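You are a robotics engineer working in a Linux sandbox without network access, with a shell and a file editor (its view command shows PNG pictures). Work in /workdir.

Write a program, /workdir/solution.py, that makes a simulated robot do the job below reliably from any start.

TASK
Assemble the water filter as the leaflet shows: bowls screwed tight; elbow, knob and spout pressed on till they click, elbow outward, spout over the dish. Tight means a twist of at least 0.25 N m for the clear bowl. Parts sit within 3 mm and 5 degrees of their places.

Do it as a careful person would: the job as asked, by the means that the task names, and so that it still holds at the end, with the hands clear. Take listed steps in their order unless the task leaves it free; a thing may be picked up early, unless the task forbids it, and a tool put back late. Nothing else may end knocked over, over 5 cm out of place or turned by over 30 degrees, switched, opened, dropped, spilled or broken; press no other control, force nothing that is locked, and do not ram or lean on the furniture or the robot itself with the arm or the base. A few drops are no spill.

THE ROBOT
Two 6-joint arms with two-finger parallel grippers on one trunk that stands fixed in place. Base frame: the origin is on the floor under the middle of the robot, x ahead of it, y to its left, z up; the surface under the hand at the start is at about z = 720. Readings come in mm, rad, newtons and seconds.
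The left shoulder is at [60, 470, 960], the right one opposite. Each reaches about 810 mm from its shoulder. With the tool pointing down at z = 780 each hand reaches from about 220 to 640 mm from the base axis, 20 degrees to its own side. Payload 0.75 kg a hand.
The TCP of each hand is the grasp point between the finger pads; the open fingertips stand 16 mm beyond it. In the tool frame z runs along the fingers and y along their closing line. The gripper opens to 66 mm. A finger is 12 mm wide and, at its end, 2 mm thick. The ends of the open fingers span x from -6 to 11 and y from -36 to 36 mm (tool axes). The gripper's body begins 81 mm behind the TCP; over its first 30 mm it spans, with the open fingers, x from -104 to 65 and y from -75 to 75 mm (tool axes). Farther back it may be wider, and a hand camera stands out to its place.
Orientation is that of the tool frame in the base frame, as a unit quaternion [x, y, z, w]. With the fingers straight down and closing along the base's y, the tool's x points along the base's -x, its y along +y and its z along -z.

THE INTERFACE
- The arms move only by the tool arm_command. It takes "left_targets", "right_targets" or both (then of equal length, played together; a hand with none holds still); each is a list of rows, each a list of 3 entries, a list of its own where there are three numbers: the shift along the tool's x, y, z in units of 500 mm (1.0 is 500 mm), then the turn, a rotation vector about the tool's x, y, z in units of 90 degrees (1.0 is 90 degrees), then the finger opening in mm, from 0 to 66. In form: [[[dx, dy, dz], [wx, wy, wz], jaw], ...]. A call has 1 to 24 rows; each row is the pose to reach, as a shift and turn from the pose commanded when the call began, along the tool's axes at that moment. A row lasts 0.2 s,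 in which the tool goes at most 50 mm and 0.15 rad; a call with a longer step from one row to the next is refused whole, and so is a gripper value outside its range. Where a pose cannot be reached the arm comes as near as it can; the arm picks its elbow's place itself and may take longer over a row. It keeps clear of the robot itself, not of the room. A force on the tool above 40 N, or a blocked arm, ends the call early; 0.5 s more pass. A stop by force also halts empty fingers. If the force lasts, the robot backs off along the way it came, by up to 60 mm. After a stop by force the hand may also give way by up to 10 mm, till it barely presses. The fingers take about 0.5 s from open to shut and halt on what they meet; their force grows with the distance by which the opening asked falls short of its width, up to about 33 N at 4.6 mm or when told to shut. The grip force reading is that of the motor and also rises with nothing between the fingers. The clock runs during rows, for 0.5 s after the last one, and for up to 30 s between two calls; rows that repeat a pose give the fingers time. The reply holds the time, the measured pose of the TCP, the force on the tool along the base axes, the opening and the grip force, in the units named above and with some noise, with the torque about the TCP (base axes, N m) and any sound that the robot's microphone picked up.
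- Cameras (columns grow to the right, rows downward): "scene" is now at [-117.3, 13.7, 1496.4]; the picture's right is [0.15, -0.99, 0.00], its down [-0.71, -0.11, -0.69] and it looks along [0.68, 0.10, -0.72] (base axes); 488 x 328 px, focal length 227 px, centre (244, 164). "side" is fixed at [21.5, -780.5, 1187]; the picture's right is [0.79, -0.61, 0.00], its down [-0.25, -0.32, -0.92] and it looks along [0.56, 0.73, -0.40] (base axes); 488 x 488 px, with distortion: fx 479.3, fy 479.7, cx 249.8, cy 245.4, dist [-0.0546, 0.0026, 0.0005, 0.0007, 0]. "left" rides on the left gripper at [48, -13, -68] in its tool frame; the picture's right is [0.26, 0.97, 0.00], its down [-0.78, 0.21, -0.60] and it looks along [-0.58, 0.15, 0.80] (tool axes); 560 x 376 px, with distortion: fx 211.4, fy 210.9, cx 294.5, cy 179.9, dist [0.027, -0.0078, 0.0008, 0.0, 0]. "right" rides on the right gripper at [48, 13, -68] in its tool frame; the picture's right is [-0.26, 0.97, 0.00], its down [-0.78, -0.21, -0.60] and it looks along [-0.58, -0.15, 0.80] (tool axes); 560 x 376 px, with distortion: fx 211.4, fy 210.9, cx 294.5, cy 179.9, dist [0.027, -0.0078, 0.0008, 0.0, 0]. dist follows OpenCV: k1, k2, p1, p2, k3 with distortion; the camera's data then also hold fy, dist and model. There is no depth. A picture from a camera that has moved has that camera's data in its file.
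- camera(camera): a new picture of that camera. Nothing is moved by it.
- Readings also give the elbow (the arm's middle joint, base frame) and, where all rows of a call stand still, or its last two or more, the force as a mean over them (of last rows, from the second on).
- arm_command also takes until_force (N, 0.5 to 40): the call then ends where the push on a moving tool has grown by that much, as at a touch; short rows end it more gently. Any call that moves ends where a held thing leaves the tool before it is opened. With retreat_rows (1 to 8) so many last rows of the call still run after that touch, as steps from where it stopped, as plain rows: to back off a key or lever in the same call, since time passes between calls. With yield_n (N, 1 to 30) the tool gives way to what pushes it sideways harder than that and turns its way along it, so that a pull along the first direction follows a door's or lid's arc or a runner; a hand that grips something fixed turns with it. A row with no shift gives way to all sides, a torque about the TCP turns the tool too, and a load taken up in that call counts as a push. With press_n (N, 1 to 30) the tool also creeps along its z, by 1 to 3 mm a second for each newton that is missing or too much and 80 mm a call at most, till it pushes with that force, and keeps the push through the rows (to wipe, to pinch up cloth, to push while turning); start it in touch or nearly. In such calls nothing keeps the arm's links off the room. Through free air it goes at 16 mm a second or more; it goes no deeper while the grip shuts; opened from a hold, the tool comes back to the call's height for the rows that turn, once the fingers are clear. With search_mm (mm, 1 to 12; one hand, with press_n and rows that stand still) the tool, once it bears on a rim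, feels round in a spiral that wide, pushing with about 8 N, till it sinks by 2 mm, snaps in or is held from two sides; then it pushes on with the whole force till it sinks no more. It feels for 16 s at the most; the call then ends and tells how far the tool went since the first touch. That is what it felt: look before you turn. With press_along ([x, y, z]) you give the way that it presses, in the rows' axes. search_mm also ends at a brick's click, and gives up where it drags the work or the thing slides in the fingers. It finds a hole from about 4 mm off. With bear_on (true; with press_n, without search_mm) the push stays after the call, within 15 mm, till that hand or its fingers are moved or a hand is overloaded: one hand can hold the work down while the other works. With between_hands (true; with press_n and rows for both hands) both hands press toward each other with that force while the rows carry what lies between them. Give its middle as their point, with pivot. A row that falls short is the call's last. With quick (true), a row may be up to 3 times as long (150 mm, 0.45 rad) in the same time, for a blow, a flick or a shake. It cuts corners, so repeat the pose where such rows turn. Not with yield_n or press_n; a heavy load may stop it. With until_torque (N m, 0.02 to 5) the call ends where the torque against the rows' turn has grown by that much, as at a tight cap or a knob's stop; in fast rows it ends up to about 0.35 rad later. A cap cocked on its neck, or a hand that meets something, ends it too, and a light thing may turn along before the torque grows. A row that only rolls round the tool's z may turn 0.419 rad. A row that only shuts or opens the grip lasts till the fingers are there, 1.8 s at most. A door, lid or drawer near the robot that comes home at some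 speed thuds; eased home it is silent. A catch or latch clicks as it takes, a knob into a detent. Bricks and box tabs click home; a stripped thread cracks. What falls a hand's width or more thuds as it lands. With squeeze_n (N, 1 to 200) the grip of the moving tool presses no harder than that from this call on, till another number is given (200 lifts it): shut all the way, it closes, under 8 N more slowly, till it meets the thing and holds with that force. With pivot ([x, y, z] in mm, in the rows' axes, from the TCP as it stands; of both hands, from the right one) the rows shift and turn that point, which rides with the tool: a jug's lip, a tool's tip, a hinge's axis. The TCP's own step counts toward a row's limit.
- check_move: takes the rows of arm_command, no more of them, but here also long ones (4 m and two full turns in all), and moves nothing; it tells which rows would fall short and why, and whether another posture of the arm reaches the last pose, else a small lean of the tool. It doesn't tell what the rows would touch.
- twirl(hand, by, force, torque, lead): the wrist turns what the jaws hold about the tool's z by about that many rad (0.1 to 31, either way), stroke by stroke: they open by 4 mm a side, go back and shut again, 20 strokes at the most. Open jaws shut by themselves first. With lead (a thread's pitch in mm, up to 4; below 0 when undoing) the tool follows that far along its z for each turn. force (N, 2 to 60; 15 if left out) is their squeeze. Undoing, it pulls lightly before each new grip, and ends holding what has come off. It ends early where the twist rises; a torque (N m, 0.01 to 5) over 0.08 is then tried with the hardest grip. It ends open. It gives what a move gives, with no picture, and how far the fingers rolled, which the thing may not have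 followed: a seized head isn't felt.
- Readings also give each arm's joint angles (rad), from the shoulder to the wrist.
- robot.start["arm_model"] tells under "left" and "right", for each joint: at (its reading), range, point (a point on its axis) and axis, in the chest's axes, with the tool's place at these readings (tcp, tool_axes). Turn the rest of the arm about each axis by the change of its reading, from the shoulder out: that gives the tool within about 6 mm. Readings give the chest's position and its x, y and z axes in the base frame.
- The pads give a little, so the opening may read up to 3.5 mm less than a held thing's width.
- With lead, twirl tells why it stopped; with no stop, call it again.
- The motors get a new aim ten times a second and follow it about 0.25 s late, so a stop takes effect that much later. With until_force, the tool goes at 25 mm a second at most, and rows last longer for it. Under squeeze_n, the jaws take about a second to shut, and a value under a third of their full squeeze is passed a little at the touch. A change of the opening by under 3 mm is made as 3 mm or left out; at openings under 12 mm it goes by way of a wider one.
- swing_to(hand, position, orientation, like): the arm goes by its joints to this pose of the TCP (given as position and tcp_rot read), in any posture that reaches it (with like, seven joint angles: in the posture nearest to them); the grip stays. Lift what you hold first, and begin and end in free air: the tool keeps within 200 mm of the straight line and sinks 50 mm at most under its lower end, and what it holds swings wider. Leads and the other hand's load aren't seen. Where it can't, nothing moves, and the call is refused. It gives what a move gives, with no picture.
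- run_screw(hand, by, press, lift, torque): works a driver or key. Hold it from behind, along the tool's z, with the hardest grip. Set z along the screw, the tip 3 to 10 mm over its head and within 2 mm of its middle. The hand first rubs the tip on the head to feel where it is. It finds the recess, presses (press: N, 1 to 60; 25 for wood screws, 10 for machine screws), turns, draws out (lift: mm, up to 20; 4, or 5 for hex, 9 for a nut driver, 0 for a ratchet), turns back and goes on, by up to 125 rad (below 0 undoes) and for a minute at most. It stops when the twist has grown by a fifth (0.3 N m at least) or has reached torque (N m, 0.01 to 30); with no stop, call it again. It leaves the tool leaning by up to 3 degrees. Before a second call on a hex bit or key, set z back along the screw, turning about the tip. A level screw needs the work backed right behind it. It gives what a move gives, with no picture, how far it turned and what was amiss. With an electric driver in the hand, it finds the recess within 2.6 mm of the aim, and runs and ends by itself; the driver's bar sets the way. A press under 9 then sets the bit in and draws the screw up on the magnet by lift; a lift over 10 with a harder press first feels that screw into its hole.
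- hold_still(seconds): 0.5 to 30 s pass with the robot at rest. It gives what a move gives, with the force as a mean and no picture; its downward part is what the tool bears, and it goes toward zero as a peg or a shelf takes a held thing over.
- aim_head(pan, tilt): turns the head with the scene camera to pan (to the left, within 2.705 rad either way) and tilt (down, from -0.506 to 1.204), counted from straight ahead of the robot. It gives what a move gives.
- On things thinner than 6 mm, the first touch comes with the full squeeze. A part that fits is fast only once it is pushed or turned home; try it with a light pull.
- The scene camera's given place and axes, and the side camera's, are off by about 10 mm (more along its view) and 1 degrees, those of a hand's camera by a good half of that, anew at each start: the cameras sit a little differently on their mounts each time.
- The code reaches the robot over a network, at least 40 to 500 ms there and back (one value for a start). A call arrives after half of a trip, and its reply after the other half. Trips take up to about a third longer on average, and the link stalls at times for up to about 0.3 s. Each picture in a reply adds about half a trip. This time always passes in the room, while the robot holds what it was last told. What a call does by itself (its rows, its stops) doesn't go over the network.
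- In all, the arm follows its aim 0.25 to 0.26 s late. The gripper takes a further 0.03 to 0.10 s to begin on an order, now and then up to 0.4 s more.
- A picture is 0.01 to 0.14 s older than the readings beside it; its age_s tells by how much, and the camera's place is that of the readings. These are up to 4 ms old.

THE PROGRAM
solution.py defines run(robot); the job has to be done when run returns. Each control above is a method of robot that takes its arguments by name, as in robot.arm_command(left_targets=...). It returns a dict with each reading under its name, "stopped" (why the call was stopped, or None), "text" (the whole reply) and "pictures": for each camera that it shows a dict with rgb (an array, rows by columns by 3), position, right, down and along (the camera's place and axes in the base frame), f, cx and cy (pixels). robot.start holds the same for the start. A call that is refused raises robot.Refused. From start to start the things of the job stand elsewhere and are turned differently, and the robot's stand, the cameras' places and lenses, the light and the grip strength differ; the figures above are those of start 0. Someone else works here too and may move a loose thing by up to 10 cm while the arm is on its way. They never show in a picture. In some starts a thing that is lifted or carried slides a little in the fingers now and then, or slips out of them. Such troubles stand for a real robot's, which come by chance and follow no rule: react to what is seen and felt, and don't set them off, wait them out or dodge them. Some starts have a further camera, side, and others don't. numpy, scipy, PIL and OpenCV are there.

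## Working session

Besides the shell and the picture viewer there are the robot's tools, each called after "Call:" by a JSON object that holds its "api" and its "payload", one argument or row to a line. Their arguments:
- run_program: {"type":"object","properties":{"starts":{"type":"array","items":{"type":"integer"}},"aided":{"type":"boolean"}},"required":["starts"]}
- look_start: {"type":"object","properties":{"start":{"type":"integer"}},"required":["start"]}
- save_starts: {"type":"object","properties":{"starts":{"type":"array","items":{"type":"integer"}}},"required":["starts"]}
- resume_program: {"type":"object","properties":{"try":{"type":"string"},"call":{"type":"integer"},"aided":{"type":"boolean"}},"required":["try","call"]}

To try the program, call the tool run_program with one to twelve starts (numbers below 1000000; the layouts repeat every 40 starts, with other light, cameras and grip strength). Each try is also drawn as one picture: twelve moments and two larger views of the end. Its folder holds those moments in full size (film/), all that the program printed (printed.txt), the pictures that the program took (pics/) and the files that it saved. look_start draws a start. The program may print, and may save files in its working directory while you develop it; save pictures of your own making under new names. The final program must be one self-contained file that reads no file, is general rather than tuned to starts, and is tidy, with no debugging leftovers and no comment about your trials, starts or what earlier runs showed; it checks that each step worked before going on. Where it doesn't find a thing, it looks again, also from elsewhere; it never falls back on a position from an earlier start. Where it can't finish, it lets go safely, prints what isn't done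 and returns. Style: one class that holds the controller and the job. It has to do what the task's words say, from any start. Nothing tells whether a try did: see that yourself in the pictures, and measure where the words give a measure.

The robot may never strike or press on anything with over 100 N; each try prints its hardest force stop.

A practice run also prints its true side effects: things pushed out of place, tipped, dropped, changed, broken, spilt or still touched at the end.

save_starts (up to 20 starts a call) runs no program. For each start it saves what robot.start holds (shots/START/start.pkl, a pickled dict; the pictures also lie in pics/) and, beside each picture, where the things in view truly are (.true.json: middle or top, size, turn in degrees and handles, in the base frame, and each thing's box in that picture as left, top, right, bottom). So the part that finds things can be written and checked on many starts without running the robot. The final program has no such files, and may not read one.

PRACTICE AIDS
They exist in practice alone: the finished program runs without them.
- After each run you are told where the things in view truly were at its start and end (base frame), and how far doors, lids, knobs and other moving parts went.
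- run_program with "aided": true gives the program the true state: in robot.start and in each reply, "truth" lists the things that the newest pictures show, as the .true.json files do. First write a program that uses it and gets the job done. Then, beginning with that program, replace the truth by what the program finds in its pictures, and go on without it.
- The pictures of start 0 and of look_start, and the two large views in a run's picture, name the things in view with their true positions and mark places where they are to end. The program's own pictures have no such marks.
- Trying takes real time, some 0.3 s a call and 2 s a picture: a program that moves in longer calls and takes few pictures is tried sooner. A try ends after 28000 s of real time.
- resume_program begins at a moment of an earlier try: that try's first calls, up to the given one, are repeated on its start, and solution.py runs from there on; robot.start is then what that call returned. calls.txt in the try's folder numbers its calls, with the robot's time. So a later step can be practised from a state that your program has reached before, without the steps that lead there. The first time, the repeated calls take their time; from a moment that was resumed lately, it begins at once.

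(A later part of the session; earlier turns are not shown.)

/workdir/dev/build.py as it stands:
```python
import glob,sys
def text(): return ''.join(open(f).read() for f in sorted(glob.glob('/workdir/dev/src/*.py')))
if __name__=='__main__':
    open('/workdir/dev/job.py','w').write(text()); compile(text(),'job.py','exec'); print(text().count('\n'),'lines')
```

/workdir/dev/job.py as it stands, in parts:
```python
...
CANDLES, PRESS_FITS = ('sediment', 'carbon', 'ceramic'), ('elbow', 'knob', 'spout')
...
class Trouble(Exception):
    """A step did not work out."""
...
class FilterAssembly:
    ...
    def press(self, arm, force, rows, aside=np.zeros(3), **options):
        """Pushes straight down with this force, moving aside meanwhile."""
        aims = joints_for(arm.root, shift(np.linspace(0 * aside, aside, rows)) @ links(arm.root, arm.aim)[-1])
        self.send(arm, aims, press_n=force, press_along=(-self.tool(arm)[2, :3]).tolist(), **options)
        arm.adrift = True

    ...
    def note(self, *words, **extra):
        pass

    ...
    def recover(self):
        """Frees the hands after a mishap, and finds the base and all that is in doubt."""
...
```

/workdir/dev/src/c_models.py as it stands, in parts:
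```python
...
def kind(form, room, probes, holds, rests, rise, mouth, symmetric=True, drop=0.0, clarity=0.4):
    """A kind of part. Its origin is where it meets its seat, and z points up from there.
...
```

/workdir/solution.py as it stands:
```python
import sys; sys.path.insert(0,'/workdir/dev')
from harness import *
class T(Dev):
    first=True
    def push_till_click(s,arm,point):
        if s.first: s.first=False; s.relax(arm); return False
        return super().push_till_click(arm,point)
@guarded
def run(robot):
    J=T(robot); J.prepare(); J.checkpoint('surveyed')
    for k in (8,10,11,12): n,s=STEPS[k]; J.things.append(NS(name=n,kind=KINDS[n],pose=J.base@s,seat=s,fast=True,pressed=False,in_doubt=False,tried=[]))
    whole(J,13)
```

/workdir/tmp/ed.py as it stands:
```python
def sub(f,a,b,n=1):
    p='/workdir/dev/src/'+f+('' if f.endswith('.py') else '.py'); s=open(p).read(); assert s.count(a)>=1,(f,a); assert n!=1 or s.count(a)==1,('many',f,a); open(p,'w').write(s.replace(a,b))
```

```bash
cd /workdir && for s in 140 143; do echo "== $s"; sed -n '/surveyed/,$p' runs/033_start$s/log.txt | grep -v settled | cut -c1-130 | head -52; done
```

```text
== 140
#94 checkpoint surveyed
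#94 move spout right 6.90 2.05 19.38 22.50 20 False
#96 close spout 0.55 36 [1.66 0.02 0.51 0.16 -0.74 -0.03]
#98 close spout 0.65 42 [-0.22 -0.35 -0.17 0.11 0.07 0.00]
#102 gripped [20.4] [33.1]
#104 held spout 0.81 42 [-0.43 -1.17 -0.18 0.30 1.19 -1.35] [20.4]
#106 held spout 0.71 36 [0.21 -0.37 -0.12 -2.46 -0.64 0.56] [20.4]
#113 move spout right 2.23 2.23 38.50 54.00 20 True
#115 close spout 0.72 64 [1.26 0.00 -4.4 -0.21 0.58 0.12]
#117 close spout 0.78 56 [0.40 -0.05 -0.92 0.50 -0.07 0.00]
#121 gripped [20.7] [32.8]
#123 held spout 0.74 42 [-0.31 -0.57 -0.63 -1.72 0.33 -0.33] [20.7]
#126 held spout 0.59 35 [-0.27 -4.9 0.23 -2.06 0.39 -0.37] [20.7]
#126 base 0.95 42 [-0.04 -0.01 -0.57 0.04 -0.01 0.07]
#134 lowered spout [-0.59 -0.63 9.9 -1.25 0.19 -0.42] [-5.0 -1.40 7.3] None
#138 base 0.95 60 [-0.20 -1.04 -0.65 0.08 -0.01 0.06]
#138 inspect spout 0.21 14 [-0.18 0.00 1.47 0.07 0.06 -106.1]
#146 base 0.90 405 [0.55 1.10 -0.18 -0.07 0.06 -0.10]
#146 inspect spout 0.30 150 [-0.04 0.11 -0.67 0.00 -0.36 -106.6]
#153 base 0.78 465 [-0.19 0.04 0.39 0.00 0.13 -0.03]
#323 found spout 0.76 0.43 0.56 [444.4 -314.3 732.9 0.12 -2.03 -2.34]
#323 move spout right 8.59 3.72 8.08 2.50 8 False
#325 close spout 0.45 45 [9.1 -0.11 0.68 0.32 -4.3 -0.59]
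#327 close spout 0.43 36 [1.63 -0.39 0.19 0.17 -0.59 -0.05]
#331 gripped [0.00] [24.1]
#331 trouble the fingers missed the spout
#341 base 0.82 532 [-0.04 0.01 0.46 -0.05 0.05 -0.02]
#590 trouble the spout is nowhere to be seen
#596 base 0.82 584 [0.08 -0.22 0.62 -0.04 0.09 0.02]
#716 trouble the spout is nowhere to be seen
#723 base 0.84 515 [0.04 0.22 0.34 -0.07 0.01 -0.01]
#843 trouble the spout is nowhere to be seen
#849 base 0.82 534 [0.00 -0.06 0.08 0.02 0.04 0.06]
#889 found spout 0.73 0.39 0.55 [456.1 -316.0 733.4 -1.41 -0.67 0.51]
#889 move spout right 7.11 2.41 17.47 20.50 8 False
#892 close spout 0.38 48 [-0.44 -0.02 1.23 -0.04 0.27 0.01]
#894 close spout 0.38 46 [-0.23 -0.32 -0.22 0.25 0.10 0.02]
#899 gripped [0.00] [24.9]
#899 trouble the fingers missed the spout
#908 base 0.83 585 [-0.06 -0.02 0.13 -0.04 0.06 -0.04]
#1157 trouble the spout is nowhere to be seen
#1164 base 0.81 560 [-0.19 0.02 0.28 0.03 0.10 0.01]
#1284 trouble the spout is nowhere to be seen
#1290 base 0.82 490 [0.31 0.29 0.34 -0.08 0.09 0.01]
#1410 found spout 0.87 0.38 0.81 [448.0 -318.2 728.7 -1.62 -0.00 -0.00]
#1410 trouble no hand can bring the spout to its seat
#1417 base 0.80 528 [-0.26 -0.20 0.60 -0.01 0.12 0.04]
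#1417 trouble no hand can bring the spout to its seat
#1427 base 0.85 583 [0.39 -0.27 0.44 -0.01 0.16 -0.02]
#1427 trouble no hand can bring the spout to its seat
#1434 base 0.85 528 [-0.36 0.15 0.58 0.03 0.07 0.01]
#1434 trouble no hand can bring the spout to its seat
== 143
#93 checkpoint surveyed
#93 move spout right 7.50 2.93 11.09 12.25 8 False
#95 close spout 0.53 71 [-0.10 -0.34 1.58 0.17 1.05 -0.31]
#97 close spout 0.58 79 [0.12 0.13 -0.28 -0.14 -0.05 0.15]
#101 gripped [8.2] [32.9]
#103 held spout 0.60 67 [1.78 -0.08 0.53 -1.45 -1.41 -0.71] [8.2]
#105 held spout 0.65 73 [1.42 -0.28 -0.84 -0.51 -1.08 0.08] [8.2]
#112 move spout right 1.97 1.97 38.50 54.00 20 True
#114 close spout 0.89 68 [-1.97 0.08 -8.3 -0.07 1.71 -0.07]
#116 close spout 0.80 53 [0.53 0.74 -0.86 0.09 -0.04 0.00]
#119 gripped [20.5] [32.8]
#121 held spout 0.51 27 [-0.16 0.19 -0.00 0.05 0.45 -0.43] [20.5]
#124 held spout 0.51 27 [0.14 -0.52 0.23 -1.29 -0.36 0.34] [20.5]
#124 base 0.97 37 [0.51 0.00 1.10 -0.02 0.02 -0.16]
#130 lowered spout [1.84 -0.08 6.5 -0.20 -0.15 0.33] [-1.50 -0.40 1.40] None
#134 base 0.88 57 [0.44 -0.32 1.34 0.02 0.03 0.16]
#134 inspect spout 0.29 19 [-0.02 -0.01 0.13 0.02 0.03 -98.2]
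#142 base 0.83 337 [-0.94 -0.26 0.25 0.11 0.09 0.19]
#142 inspect spout 0.23 107 [-0.18 -0.09 0.59 0.82 -0.23 -55.3]
#149 base 0.71 399 [0.23 0.44 0.31 -0.05 0.12 0.00]
#357 found spout 0.78 0.38 0.72 [396.6 -317.2 731.9 -1.67 -0.01 0.00]
#357 trouble no hand can bring the spout to its seat
#364 base 0.71 396 [-0.09 -0.32 0.40 0.07 0.16 0.06]
#364 trouble no hand can bring the spout to its seat
#371 base 0.67 436 [0.07 -0.01 0.61 0.06 0.13 -0.14]
#371 trouble no hand can bring the spout to its seat
#377 base 0.66 356 [-0.05 -0.02 0.27 -0.07 0.13 -0.11]
#377 trouble no hand can bring the spout to its seat
#383 base 0.73 510 [-0.58 0.12 0.17 -0.03 0.07 0.08]
#383 trouble no hand can bring the spout to its seat
#390 base 0.75 521 [0.67 -0.07 -0.06 0.10 0.16 0.08]
#390 trouble no hand can bring the spout to its seat
#397 base 0.72 484 [-0.22 0.35 0.25 -0.02 0.23 -0.06]
#397 trouble no hand can bring the spout to its seat
#403 base 0.70 458 [-0.24 -0.67 0.78 -0.00 0.11 -0.01]
#403 trouble no hand can bring the spout to its seat
#409 base 0.76 519 [0.30 0.08 0.19 -0.00 0.22 0.05]
#409 trouble no hand can bring the spout to its seat
#416 base 0.70 403 [-0.25 0.47 0.70 -0.05 0.12 -0.03]
#416 trouble no hand can bring the spout to its seat
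#426 base 0.74 451 [-0.01 -0.12 0.87 -0.01 0.07 0.01]
#426 trouble no hand can bring the spout to its seat
```

```bash
cd /workdir && cat dev/zoom.py | head -20; ls runs/033_start143/ov | head -20; python3 - <<'EOF'
import cv2,glob,numpy as np
fs=[glob.glob(f'runs/033_start{s}/ov/{n}')[0] for s,n in (('143','0124_base*'),('143','0134_inspect*'),('143','0142_inspect*'),('140','0126_base*'),('140','0138_inspect*'),('140','0146_inspect*'))]
ims=[cv2.resize(cv2.imread(f),None,fx=.6,fy=.6,interpolation=cv2.INTER_AREA) for f in fs]
cv2.imwrite('tmp/s.png',np.vstack([np.hstack(ims[:3]),np.hstack(ims[3:])]))
EOF
grep -E "^#1(2[5-9]|3[0-3]) " runs/033_start143/calls_dev.txt | sed 's/left_position.*right_position/R/; s/right_joint.*//' | cut -c1-330
```

```text
"""zoom.py run:sel ... -> tmp/s.png crops around the fitted thing (from notes.pkl)"""
import sys,re; sys.path.insert(0,'/workdir/dev')
from harness import *
def notes(run):
    f=open(f'/workdir/runs/{run}/notes.pkl','rb')
    try:
        while True: yield NS(**pickle.load(f))
    except EOFError: pass
def view_of(d):
    V=make_view(d.cam|dict(rgb=cv2.imdecode(d.png,1)),d.table); V.pose,V.tool,V.width=d.pose,d.tool,d.width; mask_fingers(V,d.mount,d.width); return V
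if __name__=='__main__':
    I,L=[],[]; size=int(sys.argv[1]); sc=float(sys.argv[2]); cols=int(sys.argv[3])
    for arg in sys.argv[4:]:
        run,sel=arg.split(':')
        for d in notes(run):
            tag=f'{d.n} {d.words[0]} {d.words[1] if isinstance(d.words[1],str) else ""}'
            if re.search(sel,tag):
                V=view_of(d); K=KINDS.get(d.words[1],BASE) if isinstance(d.words[1],str) else BASE
                c=project(V,carry(inv(V.pose)@d.fit,K.middle)); c=np.clip(c,0,[560,376])
                I.append(draw(V,[(K.form,d.fit)],3,(c[0]-size/2,c[1]-size/2,size,min(size,376)))[::-1,::-1].copy()); L.append(run[4:].replace('start','')+' '+tag)
0095_close.jpg
0097_close.jpg
0103_held.jpg
0105_held.jpg
0114_close.jpg
0116_close.jpg
0121_held.jpg
0124_base.jpg
0124_held.jpg
0134_base.jpg
0134_inspect.jpg
0142_base.jpg
0142_inspect.jpg
0149_base.jpg
0364_base.jpg
0371_base.jpg
0377_base.jpg
0383_base.jpg
0390_base.jpg
0397_base.jpg
#125 arm_command {'right_targets': 1} :: clock: 186.9 | R: [432.6, -213.3, 793.6] | right_tcp_rot: [0.649, 0.625, 0.293, -0.32] | right_wrist_force: [2.5, 0.7, -4.2] | right_moment: [-0.01, 0.01, 0.03] | right_width: 20.5 | right_grasp_force: 32.9 | 
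#126 arm_command {'right_targets': 1} :: clock: 187.8 | R: [435.9, -214.0, 791.2] | right_tcp_rot: [0.649, 0.627, 0.297, -0.314] | right_wrist_force: [-1.8, 0.1, 0.8] | right_moment: [-0.02, 0.07, 0.03] | right_width: 20.5 | right_grasp_force: 32.8 | 
#127 arm_command {'right_targets': 1} :: clock: 188.6 | R: [436.1, -214.6, 787.7] | right_tcp_rot: [0.649, 0.626, 0.297, -0.315] | right_wrist_force: [-1.8, -1.2, 1.8] | right_moment: [-0.07, 0.0, 0.01] | right_width: 20.5 | right_grasp_force: 32.7 | 
#128 arm_command {'right_targets': 1} :: clock: 189.5 | R: [436.2, -214.3, 788.1] | right_tcp_rot: [0.648, 0.625, 0.298, -0.316] | right_wrist_force: [-1.5, -0.5, 1.1] | right_moment: [-0.07, 0.0, -0.03] | right_width: 20.5 | right_grasp_force: 32.8 | 
#129 arm_command {'right_targets': 1} :: clock: 190.3 | R: [435.6, -213.7, 789.0] | right_tcp_rot: [0.646, 0.625, 0.299, -0.318] | right_wrist_force: [-1.4, 0.4, 1.5] | right_moment: [-0.08, -0.03, -0.07] | right_width: 20.5 | right_grasp_force: 32.4 | 
#130 arm_command {'right_targets': 6, 'press_n': 4, 'press_along': [-0.8, 0.0, 0.6]} :: clock: 192.2 | R: [433.5, -213.4, 774.0] | right_tcp_rot: [0.645, 0.626, 0.298, -0.321] | right_wrist_force: [-1.5, -0.4, 1.4] | right_mean force: [-1.86, -0.15, 1.22] | right_moment: [0.0, 0.04, 0.02] | right_width: 20.5 | right_grasp_force:
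#131 arm_command {'right_targets': 1} :: clock: 193.2 | R: [433.8, -213.5, 773.6] | right_tcp_rot: [0.645, 0.626, 0.298, -0.321] | right_wrist_force: [-2.4, -1.0, 1.6] | right_mean force: [-2.04, -0.62, 1.22] | right_moment: [0.04, 0.02, 0.03] | right_width: 31.7 | right_grasp_force: 0.2 | 
#132 arm_command {'right_targets': 6} :: clock: 195.1 | R: [431.3, -258.8, 802.9] | right_tcp_rot: [0.65, 0.624, 0.297, -0.318] | right_wrist_force: [2.6, -0.6, -3.1] | right_moment: [-0.04, -0.11, -0.06] | right_width: 31.7 | right_grasp_force: 0.1 | 
#133 swing_to {'hand': 'right', 'position': [435.92, -257.95, 810.62], 'orientation': [0.65, 0.63, 0.3, -0.31]} :: clock: 195.9 | R: [431.8, -258.6, 803.4] | right_tcp_rot: [0.65, 0.623, 0.297, -0.318] | right_wrist_force: [0.3, 0.0, -0.9] | right_moment: [0.01, 0.05, 0.05] | right_width: 31.7 | right_grasp_force: 0.1 | 
```

View /workdir/tmp/s.png

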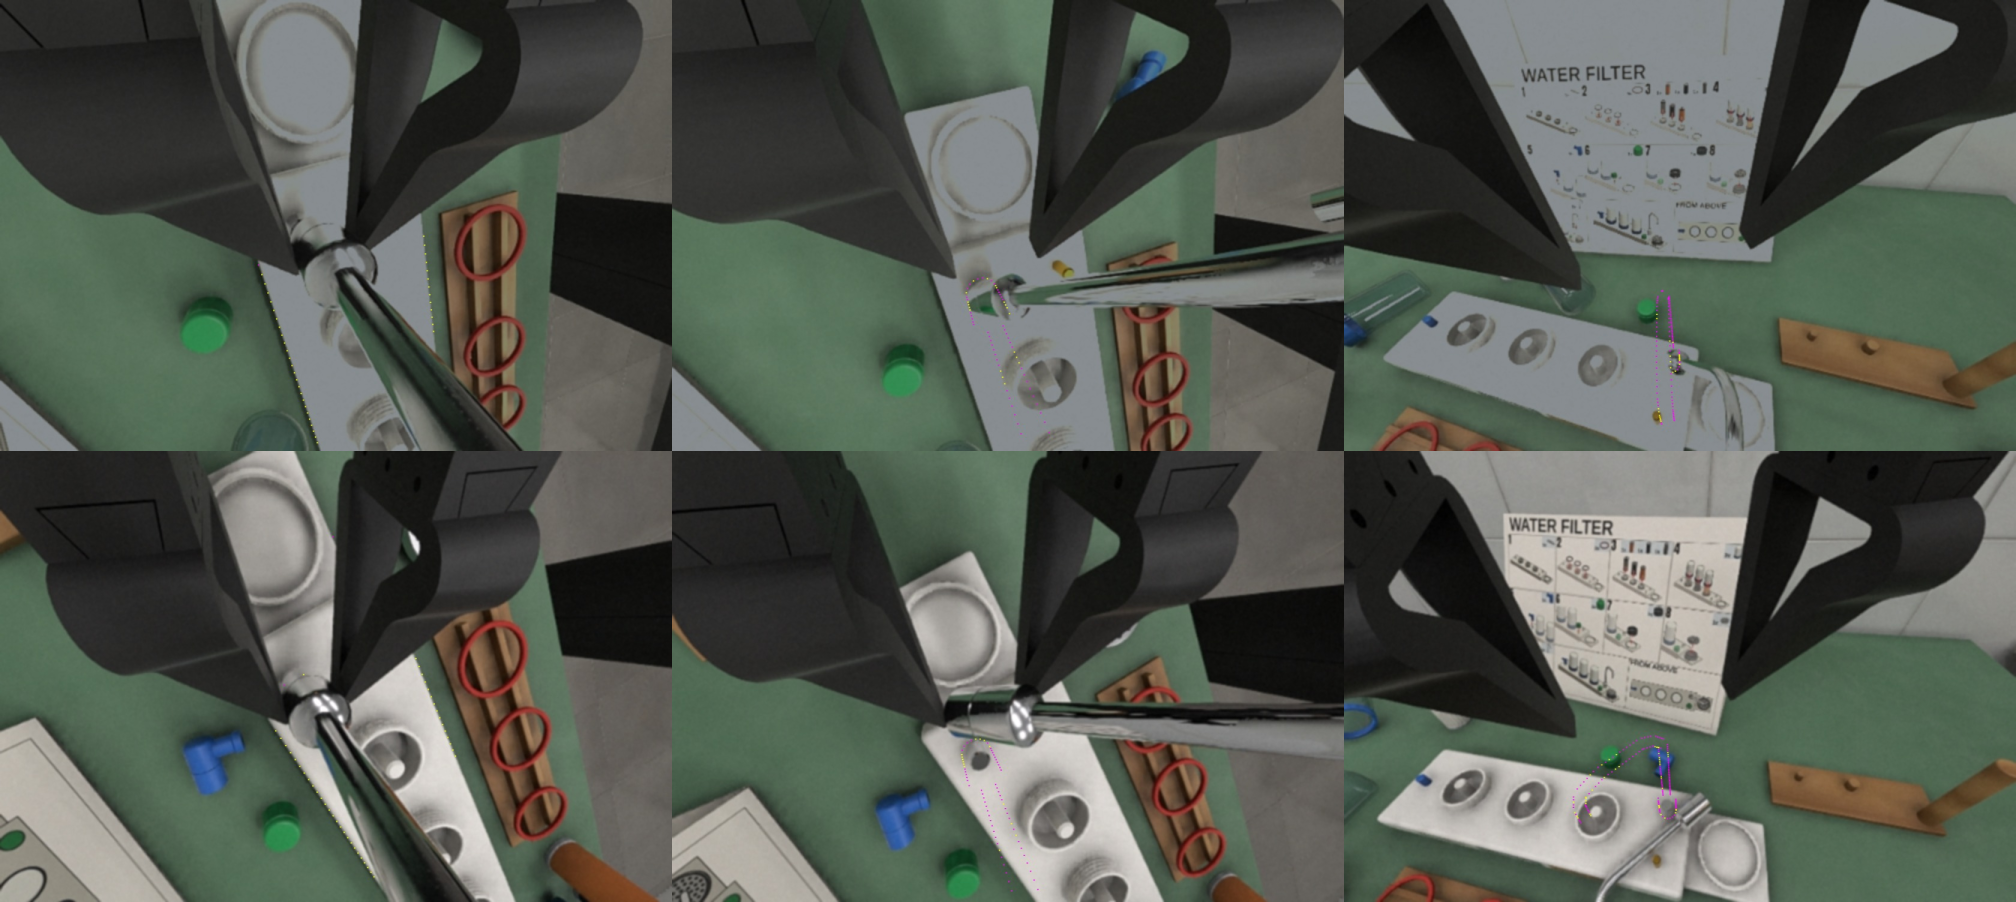

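```bash
cd /workdir/tmp && cat > e81.py <<'EOF'
from ed import sub
sub('g_handle', '''        arm, kind = move.arm, move.thing.kind
        for _ in range(3):
''', '''        arm, kind = move.arm, move.thing.kind
        top_heavy, entered = move.thing.name == 'spout', kind.drop + max(kind.mouth / 2, 4)
        for _ in range(3):
''')
sub('g_handle', '''            for options in ({}, dict(search_mm=4)):
                self.press(arm, 4, 6, **options)
''', '''            for force, options, enough in ((4, {}, 4 if top_heavy else entered), (8 if top_heavy else 4, dict(search_mm=4), entered)):
                self.press(arm, force, 10 if top_heavy else 7, **options)
''')
sub('g_handle', "if height < (10 if move.thing.name in PRESS_FITS else kind.drop + max(kind.mouth / 2, 4)):", "if height < enough:")
sub('g_handle', '''        trouble = None
        for _ in range(14):
            try:
                if self.things and trouble or any(thing.in_doubt for thing in self.things):
                    self.recover()
                trouble = None
                if attempt(*arguments):
                    return
            except (Trouble, self.robot.Refused) as mishap:
                trouble = mishap
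                self.note('trouble', trouble, loud=True)
        raise Trouble(trouble or 'it would not go')
''', '''        mishaps = []
        for _ in range(16):
            try:
                if self.things and mishaps or any(thing.in_doubt for thing in self.things):
                    self.recover()
                if attempt(*arguments):
                    return
                mishaps = []
            except (Trouble, self.robot.Refused) as mishap:
                self.note('trouble', mishap, loud=True)
                mishaps.append(mishap)
                if len(mishaps) > 5:
                    break
        raise Trouble(mishaps[-1] if mishaps else 'it would not go')
''')
EOF
python3 e81.py && cd .. && python3 dev/build.py && printf "import sys; sys.path.insert(0,'/workdir/dev')\nfrom harness import *\n@guarded\ndef run(robot): whole(Dev(robot))\n" > solution.py && cp solution.py tmp/whole_stub.py
```

```text
1757 lines
```

Call:
{"api": "run_program", "payload": {
  "starts": [147,148,150,152,153,154],
  "aided": true
}}

```text
start 147: the program ran to its end; ended at 1585 s after 835 calls; force stops 0; side effects: none; picture: runs/034_start147/film.png
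truly, at the start (base frame, mm): red seal ring middle [268.0, 121.0, 734.0], turned -90.0 degrees; sediment candle middle [381.0, 492.0, 767.0], turned -74.0 degrees; red seal ring middle [264.0, 40.0, 734.0], turned -90.0 degrees; carbon candle middle [291.0, 436.0, 767.0], turned -91.0 degrees; red seal ring middle [263.0, -53.0, 734.0], turned -88.0 degrees; ceramic candle middle [424.0, 274.0, 767.0], turned 120.0 degrees; drip dish middle [410.0, -272.0, 732.0], turned -114.0 degrees; drip grid middle [563.0, -307.0, 727.0], turned 84.0 degrees; clear bowl middle [262.0, 301.0, 748.0], turned 131.0 degrees; clear bowl middle [424.0, 364.0, 748.0], turned 17.0 degrees; clear bowl middle [634.0, 301.0, 748.0], turned 57.0 degrees; blue inlet elbow middle [343.0, -275.0, 729.0], turned 93.0 degrees; green knob middle [496.0, -120.0, 730.0], turned 170.0 degrees; chrome spout middle [428.0, -424.0, 733.0], turned 164.0 degrees; filter base middle [375.0, 2.0, 746.0], turned -90.0 degrees; leaflet middle [666.0, -22.0, 853.0], turned -79.0 degrees
truly, at the end (base frame, mm): red seal ring middle [364.0, -32.0, 750.0], turned 90.0 degrees; sediment candle middle [358.0, 143.0, 795.0], turned -114.0 degrees; red seal ring middle [358.0, 142.0, 750.0], turned -133.0 degrees; carbon candle middle [361.0, 55.0, 795.0], turned 171.0 degrees; red seal ring middle [362.0, 56.0, 750.0], turned -142.0 degrees; ceramic candle middle [365.0, -32.0, 795.0], turned -130.0 degrees; drip dish middle [369.0, -174.0, 743.0], turned -85.0 degrees; drip grid middle [370.0, -175.0, 756.0], turned 157.0 degrees; clear bowl middle [361.0, 56.0, 801.0], turned 104.0 degrees; clear bowl middle [358.0, 143.0, 801.0], turned 58.0 degrees; clear bowl middle [364.0, -31.0, 801.0], turned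 73.0 degrees; blue inlet elbow middle [355.0, 216.0, 765.0], turned -87.0 degrees; green knob middle [339.0, -105.0, 759.0], turned -179.0 degrees; chrome spout middle [382.0, -137.0, 827.0], turned -88.0 degrees
#357 trouble the bowl is not where it was
#407 trouble stopped in row 7 (left hand): the held thing left the tool; the commanded pose is now the measured one
#536 trouble the bowl has slipped
#537 trouble stopped in row 1 (left hand): the held thing left the tool; the commanded pose is now the measured one
calls 831 real 2111s cpu 101s sim 1577.9 mem 294

start 148: the program ran to its end; ended at 1706 s after 943 calls; force stops 0; side effects: none; picture: runs/034_start148/film.png
truly, at the start (base frame, mm): red seal ring middle [312.0, -16.0, 734.0], turned -91.0 degrees; sediment candle middle [283.0, 173.0, 767.0], turned -134.0 degrees; red seal ring middle [315.0, -103.0, 734.0], turned -86.0 degrees; carbon candle middle [528.0, 280.0, 767.0], turned 132.0 degrees; red seal ring middle [314.0, -197.0, 734.0], turned -90.0 degrees; ceramic candle middle [524.0, 78.0, 767.0], turned 117.0 degrees; drip dish middle [536.0, -195.0, 732.0], turned 117.0 degrees; drip grid middle [308.0, -508.0, 727.0], turned -97.0 degrees; clear bowl middle [388.0, 163.0, 748.0], turned -33.0 degrees; clear bowl middle [532.0, 183.0, 748.0], turned 83.0 degrees; clear bowl middle [405.0, 309.0, 748.0], turned -14.0 degrees; blue inlet elbow middle [428.0, -580.0, 729.0], turned 58.0 degrees; green knob middle [517.0, -342.0, 730.0], turned -68.0 degrees; chrome spout middle [651.0, -478.0, 730.0], turned 168.0 degrees; filter base middle [425.0, -148.0, 746.0], turned -90.0 degrees; leaflet middle [722.0, -103.0, 853.0], turned -84.0 degrees
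truly, at the end (base frame, mm): red seal ring middle [419.0, -12.0, 750.0], turned -101.0 degrees; sediment candle middle [419.0, -12.0, 795.0], turned 92.0 degrees; red seal ring middle [422.0, -185.0, 750.0], turned -67.0 degrees; carbon candle middle [420.0, -99.0, 795.0], turned 160.0 degrees; red seal ring middle [421.0, -100.0, 750.0], turned -26.0 degrees; ceramic candle middle [422.0, -186.0, 795.0], turned 61.0 degrees; drip dish middle [424.0, -330.0, 743.0], turned 121.0 degrees; drip grid middle [423.0, -330.0, 756.0], turned -24.0 degrees; clear bowl middle [422.0, -186.0, 801.0], turned -34.0 degrees; clear bowl middle [419.0, -12.0, 801.0], turned 163.0 degrees; clear bowl middle [421.0, -99.0, 801.0], turned 146.0 degrees; blue inlet elbow middle [418.0, 61.0, 765.0], turned -89.0 degrees; green knob middle [395.0, -259.0, 759.0], turned -47.0 degrees; chrome spout middle [437.0, -292.0, 827.0], turned -90.0 degrees
#743 trouble the elbow is not where it was
calls 939 real 2209s cpu 78s sim 1699.5 mem 293

start 150: the program ran to its end; ended at 1573 s after 959 calls; force stops 0; side effects: none; picture: runs/034_start150/film.png
truly, at the start (base frame, mm): red seal ring middle [367.0, 124.0, 734.0], turned -90.0 degrees; sediment candle middle [600.0, 346.0, 767.0], turned 47.0 degrees; red seal ring middle [365.0, 29.0, 734.0], turned -88.0 degrees; carbon candle middle [570.0, 497.0, 767.0], turned 67.0 degrees; red seal ring middle [364.0, -47.0, 734.0], turned -90.0 degrees; ceramic candle middle [577.0, 24.0, 767.0], turned 11.0 degrees; drip dish middle [347.0, -347.0, 732.0], turned 90.0 degrees; drip grid middle [445.0, -319.0, 727.0], turned 140.0 degrees; clear bowl middle [336.0, 293.0, 748.0], turned 89.0 degrees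; clear bowl middle [495.0, 384.0, 748.0], turned 172.0 degrees; clear bowl middle [358.0, 407.0, 748.0], turned 12.0 degrees; blue inlet elbow middle [602.0, -426.0, 729.0], turned -17.0 degrees; green knob middle [388.0, -174.0, 730.0], turned -140.0 degrees; chrome spout middle [517.0, -408.0, 735.0], turned -67.0 degrees; filter base middle [475.0, 2.0, 746.0], turned -90.0 degrees; leaflet middle [754.0, 5.0, 853.0], turned -79.0 degrees
truly, at the end (base frame, mm): red seal ring middle [464.0, 140.0, 750.0], turned -55.0 degrees; sediment candle middle [464.0, 140.0, 795.0], turned 20.0 degrees; red seal ring middle [464.0, 53.0, 750.0], turned -45.0 degrees; carbon candle middle [465.0, 53.0, 795.0], turned 22.0 degrees; red seal ring middle [466.0, -35.0, 750.0], turned -31.0 degrees; ceramic candle middle [465.0, -34.0, 795.0], turned 57.0 degrees; drip dish middle [466.0, -178.0, 743.0], turned 109.0 degrees; drip grid middle [467.0, -179.0, 756.0], turned 173.0 degrees; clear bowl middle [464.0, 140.0, 801.0], turned 56.0 degrees; clear bowl middle [464.0, 53.0, 801.0], turned -168.0 degrees; clear bowl middle [465.0, -34.0, 801.0], turned 146.0 degrees; blue inlet elbow middle [463.0, 213.0, 765.0], turned -88.0 degrees; green knob middle [437.0, -108.0, 759.0], turned -137.0 degrees; chrome spout middle [479.0, -141.0, 827.0], turned -91.0 degrees
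#719 trouble the elbow is not where it was
#797 trouble the knob is not where it was
calls 955 real 2236s cpu 57s sim 1566.0 mem 293

start 152: the program ran to its end; ended at 2516 s after 1637 calls; force stops 0; side effects: none; picture: runs/034_start152/film.png
truly, at the start (base frame, mm): red seal ring middle [364.0, 177.0, 734.0], turned -90.0 degrees; sediment candle middle [587.0, 318.0, 767.0], turned 156.0 degrees; red seal ring middle [369.0, 102.0, 734.0], turned -90.0 degrees; carbon candle middle [512.0, 468.0, 767.0], turned 33.0 degrees; red seal ring middle [363.0, 19.0, 734.0], turned -89.0 degrees; ceramic candle middle [366.0, 270.0, 767.0], turned -80.0 degrees; drip dish middle [339.0, -271.0, 732.0], turned 162.0 degrees; drip grid middle [667.0, -269.0, 727.0], turned 134.0 degrees; clear bowl middle [384.0, 471.0, 748.0], turned 14.0 degrees; clear bowl middle [423.0, 359.0, 748.0], turned 4.0 degrees; clear bowl middle [619.0, 437.0, 748.0], turned 138.0 degrees; blue inlet elbow middle [401.0, -385.0, 729.0], turned 134.0 degrees; green knob middle [515.0, -383.0, 730.0], turned 43.0 degrees; chrome spout middle [539.0, -211.0, 730.0], turned -76.0 degrees; filter base middle [475.0, 52.0, 746.0], turned -90.0 degrees
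truly, at the end (base frame, mm): red seal ring middle [466.0, 19.0, 750.0], turned -176.0 degrees; sediment candle middle [467.0, 192.0, 795.0], turned 124.0 degrees; red seal ring middle [467.0, 192.0, 750.0], turned -41.0 degrees; carbon candle middle [467.0, 105.0, 795.0], turned -48.0 degrees; red seal ring middle [466.0, 106.0, 750.0], turned -154.0 degrees; ceramic candle middle [467.0, 18.0, 795.0], turned 67.0 degrees; drip dish middle [467.0, -126.0, 743.0], turned 164.0 degrees; drip grid middle [468.0, -125.0, 756.0], turned 134.0 degrees; clear bowl middle [467.0, 105.0, 801.0], turned -170.0 degrees; clear bowl middle [467.0, 18.0, 801.0], turned -154.0 degrees; clear bowl middle [467.0, 192.0, 801.0], turned 54.0 degrees; blue inlet elbow middle [467.0, 266.0, 765.0], turned -90.0 degrees; green knob middle [439.0, -55.0, 759.0], turned 66.0 degrees; chrome spout middle [455.0, -25.0, 831.0], turned -165.0 degrees
#1082 trouble the spout is nowhere to be seen
#1208 trouble the spout is nowhere to be seen
#1334 trouble the spout is nowhere to be seen
#1460 trouble the spout is nowhere to be seen
#1587 trouble the spout is nowhere to be seen
#1633 trouble no hand can bring the spout to its seat
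GAVE UP no hand can bring the spout to its seat
calls 1633 real 2712s cpu 132s sim 2505.2 mem 303

start 153: the program ran to its end; ended at 1410 s after 726 calls; force stops 0; side effects: none; picture: runs/034_start153/film.png
truly, at the start (base frame, mm): red seal ring middle [364.0, 34.0, 734.0], turned -88.0 degrees; sediment candle middle [357.0, 127.0, 767.0], turned -135.0 degrees; red seal ring middle [362.0, -54.0, 734.0], turned -88.0 degrees; carbon candle middle [388.0, 423.0, 767.0], turned -113.0 degrees; red seal ring middle [364.0, -147.0, 734.0], turned -90.0 degrees; ceramic candle middle [437.0, 265.0, 767.0], turned 70.0 degrees; drip dish middle [636.0, -423.0, 732.0], turned 101.0 degrees; drip grid middle [344.0, -336.0, 727.0], turned 49.0 degrees; clear bowl middle [716.0, 166.0, 748.0], turned -57.0 degrees; clear bowl middle [588.0, 213.0, 748.0], turned 93.0 degrees; clear bowl middle [328.0, 297.0, 748.0], turned -37.0 degrees; blue inlet elbow middle [580.0, -275.0, 729.0], turned -135.0 degrees; green knob middle [586.0, -153.0, 730.0], turned -121.0 degrees; chrome spout middle [448.0, -429.0, 730.0], turned 179.0 degrees; filter base middle [475.0, -98.0, 746.0], turned -90.0 degrees
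truly, at the end (base frame, mm): red seal ring middle [469.0, 37.0, 750.0], turned -51.0 degrees; sediment candle middle [470.0, 37.0, 795.0], turned 89.0 degrees; red seal ring middle [472.0, -136.0, 750.0], turned -58.0 degrees; carbon candle middle [471.0, -50.0, 795.0], turned 52.0 degrees; red seal ring middle [471.0, -49.0, 750.0], turned -136.0 degrees; ceramic candle middle [473.0, -137.0, 795.0], turned 176.0 degrees; drip dish middle [636.0, -423.0, 732.0], turned 101.0 degrees; drip grid middle [344.0, -336.0, 727.0], turned 49.0 degrees; clear bowl middle [785.0, 204.0, 748.0], turned 33.0 degrees; clear bowl middle [471.0, -50.0, 801.0], turned -101.0 degrees; clear bowl middle [470.0, 37.0, 801.0], turned -28.0 degrees; blue inlet elbow middle [580.0, -275.0, 729.0], turned -135.0 degrees; green knob middle [586.0, -153.0, 730.0], turned -121.0 degrees; chrome spout middle [448.0, -429.0, 730.0], turned 179.0 degrees
#317 trouble stopped in row 7 (left hand): the held thing left the tool; the commanded pose is now the measured one
#346 trouble stopped in row 5 (left hand): the held thing left the tool; the commanded pose is now the measured one
#366 trouble the arm cannot go there
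#382 trouble the arm cannot go there
#518 trouble the bowl is not where it was
#687 trouble no hand can bring the bowl to its seat
#696 trouble no hand can bring the bowl to its seat
#703 trouble no hand can bring the bowl to its seat
#709 trouble no hand can bring the bowl to its seat
#715 trouble no hand can bring the bowl to its seat
#722 trouble no hand can bring the bowl to its seat
GAVE UP no hand can bring the bowl to its seat
calls 722 real 1701s cpu 119s sim 1398.3 mem 294

start 154: the program ran to its end; ended at 496 s after 305 calls; force stops 0; side effects: none; picture: runs/034_start154/film.png
truly, at the start (base frame, mm): red seal ring middle [364.0, 27.0, 734.0], turned -90.0 degrees; sediment candle middle [374.0, 280.0, 767.0], turned -176.0 degrees; red seal ring middle [368.0, -51.0, 734.0], turned -91.0 degrees; carbon candle middle [433.0, 347.0, 767.0], turned -20.0 degrees; red seal ring middle [364.0, -147.0, 734.0], turned -90.0 degrees; ceramic candle middle [582.0, 100.0, 767.0], turned 38.0 degrees; drip dish middle [385.0, -461.0, 732.0], turned -135.0 degrees; drip grid middle [481.0, -380.0, 727.0], turned -3.0 degrees; clear bowl middle [475.0, 197.0, 769.0], turned -89.0 degrees; clear bowl middle [360.0, 117.0, 748.0], turned -72.0 degrees; clear bowl middle [548.0, 378.0, 748.0], turned 111.0 degrees; blue inlet elbow middle [682.0, -389.0, 729.0], turned 98.0 degrees; green knob middle [377.0, -334.0, 730.0], turned -55.0 degrees; chrome spout middle [552.0, -522.0, 733.0], turned 168.0 degrees; filter base middle [475.0, -98.0, 746.0], turned -90.0 degrees; leaflet middle [746.0, -115.0, 853.0], turned -87.0 degrees
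truly, at the end (base frame, mm): red seal ring middle [364.0, 27.0, 734.0], turned -90.0 degrees; sediment candle middle [374.0, 280.0, 767.0], turned -176.0 degrees; red seal ring middle [466.0, 41.0, 750.0], turned -47.0 degrees; carbon candle middle [433.0, 347.0, 767.0], turned -20.0 degrees; red seal ring middle [468.0, -45.0, 750.0], turned -123.0 degrees; ceramic candle middle [582.0, 100.0, 767.0], turned 38.0 degrees; drip dish middle [385.0, -461.0, 732.0], turned -135.0 degrees; drip grid middle [481.0, -380.0, 727.0], turned -3.0 degrees; clear bowl middle [475.0, 197.0, 769.0], turned -89.0 degrees; clear bowl middle [360.0, 117.0, 748.0], turned -72.0 degrees; clear bowl middle [548.0, 378.0, 748.0], turned 111.0 degrees; blue inlet elbow middle [682.0, -389.0, 729.0], turned 98.0 degrees; green knob middle [377.0, -334.0, 730.0], turned -55.0 degrees; chrome spout middle [552.0, -522.0, 733.0], turned 168.0 degrees
#159 trouble the fingers missed the ring
#189 trouble the fingers missed the ring
#268 trouble no hand can bring the ring to its seat
#277 trouble no hand can bring the ring to its seat
#283 trouble no hand can bring the ring to its seat
#289 trouble no hand can bring the ring to its seat
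#295 trouble no hand can bring the ring to its seat
#301 trouble no hand can bring the ring to its seat
GAVE UP no hand can bring the ring to its seat
calls 301 real 505s cpu 34s sim 489.1 mem 295
```

```bash
cd /workdir; cat tmp/lg.sh; echo == 154; sed -n '/surveyed/,$p' runs/034_start154/log.txt | grep -vE "settled|hook" | cut -c1-140 | head -48; echo == 152; sed -n '/step 13/,$p' runs/034_start152/log.txt | grep -v settled | cut -c1-140 | head -36
```

```text
#!/bin/bash
# lg.sh RUN from to [grep -v pattern]
awk -v a=$2 -v b=$3 '{n=substr($1,2)+0; if(n>=a&&n<=b)print}' /workdir/runs/$1/log.txt | grep -vE "${4:-checkpoint|settled}" | cut -c1-${5:-140}
== 154
#94 checkpoint surveyed
#94 checkpoint cleared
#94 move ring left 2.25 2.25 18.65 23.20 4 True
#98 close ring 0.99 95 [-0.33 0.36 -2.08 -1.48 0.11 -0.07]
#100 close ring 0.85 66 [0.22 -0.09 0.20 -1.04 0.24 0.00]
#106 gripped [3.6] [30.8]
#108 held ring 0.51 32 [0.07 -0.74 -0.06 0.44 0.87 0.08] [3.6]
#110 held ring 0.43 27 [0.08 -0.54 0.03 0.55 0.83 0.05] [3.6]
#110 base 0.78 160 [-0.15 0.95 -0.44 0.03 -0.10 -0.04]
#126 base 0.88 154 [0.06 -0.36 -0.10 -0.03 -0.31 0.02]
#126 inspect ring 0.28 15 [-0.15 0.35 7.8 -17.7 10.1 118.4]
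#133 base 0.86 897 [-0.08 -0.92 -1.13 0.06 -0.14 -0.09]
#133 inspect ring 0.21 32 [0.21 -0.31 8.4 -26.9 0.13 177.0]
#142 base 0.90 881 [0.72 0.14 -0.30 0.16 -0.05 0.07]
#153 found ring 1.13 0.80 0.76 [486.3 36.6 759.1 -0.10 0.40 0.15]
#153 move ring left 2.48 2.48 40.34 32.10 4 True
#155 close ring 0.80 70 [1.22 1.08 0.61 1.89 0.42 -2.02]
#157 close ring 0.66 50 [-0.05 0.09 -0.46 -0.22 0.31 -0.03]
#159 gripped [0.00] [23.7]
#159 trouble the fingers missed the ring
#170 base 0.86 965 [0.07 0.15 -0.49 0.12 0.05 -0.00]
#180 found ring 1.08 0.60 0.82 [478.5 34.4 755.7 -0.14 0.33 1.13]
#180 move ring left 2.26 2.26 22.58 15.57 4 True
#182 close ring 0.81 54 [0.36 1.17 1.54 1.09 -2.10 -1.66]
#184 close ring 0.75 45 [0.17 -0.35 -0.36 -0.02 0.01 -0.00]
#189 gripped [6.4] [30.8]
#189 trouble the fingers missed the ring
#200 base 0.83 753 [-0.25 -0.27 -0.66 0.06 -0.30 0.27]
#211 found ring 1.09 0.70 0.78 [477.9 34.5 756.5 -0.16 0.29 1.00]
#211 move ring left 2.11 2.11 22.77 23.20 4 True
#213 close ring 0.73 45 [0.22 0.94 0.80 2.28 -0.07 -2.35]
#215 close ring 0.66 38 [-0.10 0.20 -0.33 0.47 -0.05 0.06]
#219 gripped [5.0] [30.7]
#221 held ring 0.39 24 [-0.03 -0.61 -3.5 -1.44 0.05 -0.04] [3.4]
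#223 held ring 0.47 28 [0.08 -0.46 -0.94 -1.59 -0.75 -0.03] [2.80]
#223 base 0.84 242 [-8.6 7.3 -1.31 0.14 -0.01 0.76]
#236 base 0.92 332 [0.79 -0.36 -0.27 0.05 -0.04 -0.04]
#236 inspect ring 0.80 33 [-0.47 -0.46 -0.09 -0.16 -0.39 0.00]
#236 truth base [468.0, -92.0] -89.0 ring[0, 133, 30] y-47 t0
#236 checkpoint step 1
#236 move ring right 1.62 1.62 1.28 12.00 4 True
#240 close ring 0.99 82 [-0.25 0.43 -0.18 -0.39 -0.15 -0.02]
#242 close ring 0.97 69 [0.22 0.27 0.16 -0.33 -0.82 0.01]
#248 gripped [3.4] [31.2]
#250 held ring 0.69 38 [2.13 0.13 -0.88 -0.16 0.91 0.16] [3.4]
#252 held ring 0.57 31 [0.13 0.05 -0.07 -0.19 0.34 0.01] [3.4]
#252 base 0.90 108 [-0.14 -0.81 0.24 -0.09 -0.25 -0.04]
#268 base 0.98 143 [0.26 0.61 0.13 -0.08 -0.17 -0.05]
== 152
#791 checkpoint step 13
#791 move spout right 3.98 3.98 38.51 54.00 20 True
#793 close spout 0.94 58 [-0.42 -0.68 1.00 0.26 -0.25 0.01]
#795 close spout 0.95 57 [0.08 -0.59 -1.11 0.50 0.16 -0.01]
#798 gripped [20.5] [33.4]
#800 held spout 0.63 31 [0.33 1.48 0.41 -0.08 -0.84 0.81] [20.5]
#803 held spout 0.42 24 [0.66 -0.51 -0.39 -4.3 -2.43 2.32] [20.5]
#803 base 0.89 34 [-0.32 0.00 0.45 -0.01 0.01 0.11]
#810 lowered spout [1.44 -4.0 10.6 -0.01 -0.19 -0.09] [-4.1 -3.6 5.2] None
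#811 lowered spout [2.43 -5.8 5.8 -1.42 0.45 0.82] [-1.60 -2.70 2.20] stopped in row 10 (right hand): it sank and bears again, or is held fr
#815 base 0.98 63 [-0.02 1.31 0.31 -0.03 -0.02 0.07]
#815 inspect spout 0.59 40 [0.23 0.13 -1.49 0.08 0.21 -65.0]
#823 base 0.88 86 [0.68 -0.93 -0.22 -0.04 0.02 -0.07]
#823 inspect spout 0.27 124 [0.20 -0.14 1.69 0.54 1.05 -48.1]
#831 base 0.89 104 [0.22 0.67 0.28 -0.03 -0.02 0.08]
#1082 trouble the spout is nowhere to be seen
#1090 base 0.86 164 [-0.03 -0.13 0.58 -0.20 -0.04 -0.10]
#1208 trouble the spout is nowhere to be seen
#1216 base 0.78 124 [0.03 -0.59 0.36 0.04 -0.04 -0.14]
#1334 trouble the spout is nowhere to be seen
#1342 base 0.90 104 [0.43 0.69 -0.21 -0.11 -0.00 0.15]
#1460 trouble the spout is nowhere to be seen
#1469 base 0.80 117 [0.40 -0.50 0.12 -0.05 0.01 -0.18]
#1587 trouble the spout is nowhere to be seen
#1595 base 0.90 114 [-0.93 0.13 0.68 0.02 -0.02 0.16]
#1633 found spout 0.86 0.43 0.80 [435.1 -155.7 732.1 -1.67 0.00 -0.01]
#1633 trouble no hand can bring the spout to its seat
```

```bash
cd /workdir && awk -F'[# ]' '$2>=295 && $2<=400 || $2>=510 && $2<=545 || $2>=680 && $2<700' runs/034_start153/log.txt | grep -vE "settled|hook|stroke|tighten" | cut -c1-150
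```

```text
#301 lowered ceramic [-3.0 -3.9 22.6 -0.67 0.80 0.17] [-2.40 3.9 4.4] None
#302 lowered ceramic [-3.0 -1.13 -1.73 -1.50 2.10 0.26] [-1.00 2.80 0.70] stopped in row 7 (left hand): it sank and bears again, or is held from two s
#306 base 0.86 122 [-0.33 0.50 0.11 0.12 -0.12 0.13]
#306 inspect ceramic 0.94 127 [0.13 0.03 -0.64 -0.10 -0.22 0.00]
#306 truth base [475.0, -98.0] -90.0 candle[0, -41, 75] y174 t0
#306 checkpoint step 6
#306 move bowl left 1.06 1.06 33.94 60.00 52 True
#309 close bowl 0.55 121 [1.12 1.66 -1.92 0.38 -1.76 0.03]
#311 close bowl 0.48 105 [0.03 0.08 0.97 0.22 -0.84 0.01]
#314 gripped [51.5] [32.4]
#316 held bowl 0.52 109 [-0.73 1.43 -2.06 1.10 -0.68 0.01] [51.5]
#317 trouble stopped in row 7 (left hand): the held thing left the tool; the commanded pose is now the measured one
#328 base 0.87 352 [2.33 -0.02 0.56 0.05 -0.03 0.12]
#338 found bowl 1.37 1.01 0.88 [764.7 252.9 750.4 0.88 1.44 -0.84]
#338 move bowl left 2.15 2.15 32.42 60.00 58 True
#340 close bowl 0.66 118 [1.95 -1.32 0.34 -1.07 0.01 -0.05]
#342 close bowl 0.59 104 [0.43 0.15 -0.15 -0.21 -0.24 -0.01]
#345 gripped [57.0] [32.8]
#346 trouble stopped in row 5 (left hand): the held thing left the tool; the commanded pose is now the measured one
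#357 base 0.93 583 [0.05 0.41 0.08 0.20 0.03 0.06]
#366 trouble the arm cannot go there
#374 base 0.91 642 [0.07 -0.45 0.32 0.14 -0.01 -0.08]
#382 trouble the arm cannot go there
#390 base 0.85 497 [-0.20 0.00 0.28 0.14 -0.15 0.09]
#516 base 0.88 183 [0.37 0.11 -0.19 0.04 -0.07 -0.01]
#516 inspect bowl 0.44 220 [0.46 -0.27 -2.13 -0.25 -0.87 0.06]
#516 truth base [472.0, -96.0] -89.0 bowl[0, 133, 81] y-28 t0
#516 checkpoint step 7
#516 move bowl left 6.60 2.91 31.35 28.00 58 False
#518 close bowl 0.07 13 [0.49 -0.09 -6.7 -5.2 0.31 -0.18]
#518 trouble the bowl is not where it was
#530 base 0.89 399 [-0.53 -0.21 0.40 0.04 -0.02 -0.01]
#541 found bowl 1.21 1.01 0.72 [647.8 178.9 751.9 -1.56 1.01 1.48]
#541 move bowl left 1.10 1.10 33.12 60.00 52 True
#544 close bowl 0.75 163 [0.82 -0.07 0.03 -0.49 -1.16 -0.03]
#687 base 1.00 32 [-0.07 0.25 -0.24 -0.02 -0.03 0.09]
#687 inspect bowl 0.29 43 [-0.23 -0.25 -1.91 -0.38 -1.02 0.01]
#687 truth base [472.0, -96.0] -89.0 bowl[0, 46, 81] y-101 t0 bowl[0, 133, 81] y-28 t0
#687 checkpoint step 8
#687 trouble no hand can bring the bowl to its seat
#696 base 0.85 350 [-0.45 0.09 0.13 0.06 -0.03 -0.19]
#696 trouble no hand can bring the bowl to its seat
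```

```bash
cd /workdir && cat > tmp/mos.py <<'EOF'
import cv2,glob,sys,numpy as np
# mos.py scale cols run:num_tag ...
sc,cols=float(sys.argv[1]),int(sys.argv[2]); ims=[]
for a in sys.argv[3:]:
    run,sel=a.split(':')
    for s in sel.split(','):
        n,_,tag=s.partition('_'); f=sorted(glob.glob(f'/workdir/runs/{run}/ov/{int(n):04d}_{tag}*'))[-1]
        im=cv2.resize(cv2.imread(f),None,fx=sc,fy=sc,interpolation=cv2.INTER_AREA); cv2.putText(im,run[9:]+' '+f.split('/')[-1][:-4],(4,16),0,.55,(0,255,255),1); ims.append(im)
while len(ims)%cols: ims.append(0*ims[0])
cv2.imwrite('/workdir/tmp/s.png',np.vstack([np.hstack(ims[i:i+cols]) for i in range(0,len(ims),cols)]))
EOF
python3 tmp/mos.py 0.55 3 034_start152:803,815,823 034_start154:108,110_held,126; ls runs/034_start152/ runs/034_start152/film; tmp/lg.sh 034_start154 106 127 checkpoint
```

```text
runs/034_start152/:
calls.txt
calls_dev.txt
film
film.png
log.txt
notes.pkl
ov
pics
printed.txt
servo.pkl
solution.py
state119.pkl
state167.pkl
state236.pkl
state257.pkl
state276.pkl
state313.pkl
state420.pkl
state519.pkl
state656.pkl
state720.pkl
state746.pkl
state771.pkl
state791.pkl
state94.pkl

runs/034_start152/film:
00_0s.png
01_48s.png
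02_99s.png
03_235s.png
04_364s.png
05_575s.png
06_793s.png
07_979s.png
08_1216s.png
09_1664s.png
10_2048s.png
11_2516s.png
#106 gripped [3.6] [30.8]
#108 held ring 0.51 32 [0.07 -0.74 -0.06 0.44 0.87 0.08] [3.6]
#110 held ring 0.43 27 [0.08 -0.54 0.03 0.55 0.83 0.05] [3.6]
#110 base 0.78 160 [-0.15 0.95 -0.44 0.03 -0.10 -0.04]
#118 settled 5 [0.41 -0.98 -0.43 0.02 0.44 -0.25]
#119 hook [-4.1 -1.06 -3.6 -0.11 -11.6 -0.15] [-3.5 4.4 2.10]
#120 hook [-2.58 -1.23 -3.9 0.00 -12.1 -0.63] [-5.4 3.2 2.80]
#121 hook [9.7 -0.86 -4.8 -0.05 -7.1 0.57] [-3.6 4.6 0.80]
#126 base 0.88 154 [0.06 -0.36 -0.10 -0.03 -0.31 0.02]
#126 inspect ring 0.28 15 [-0.15 0.35 7.8 -17.7 10.1 118.4]
```

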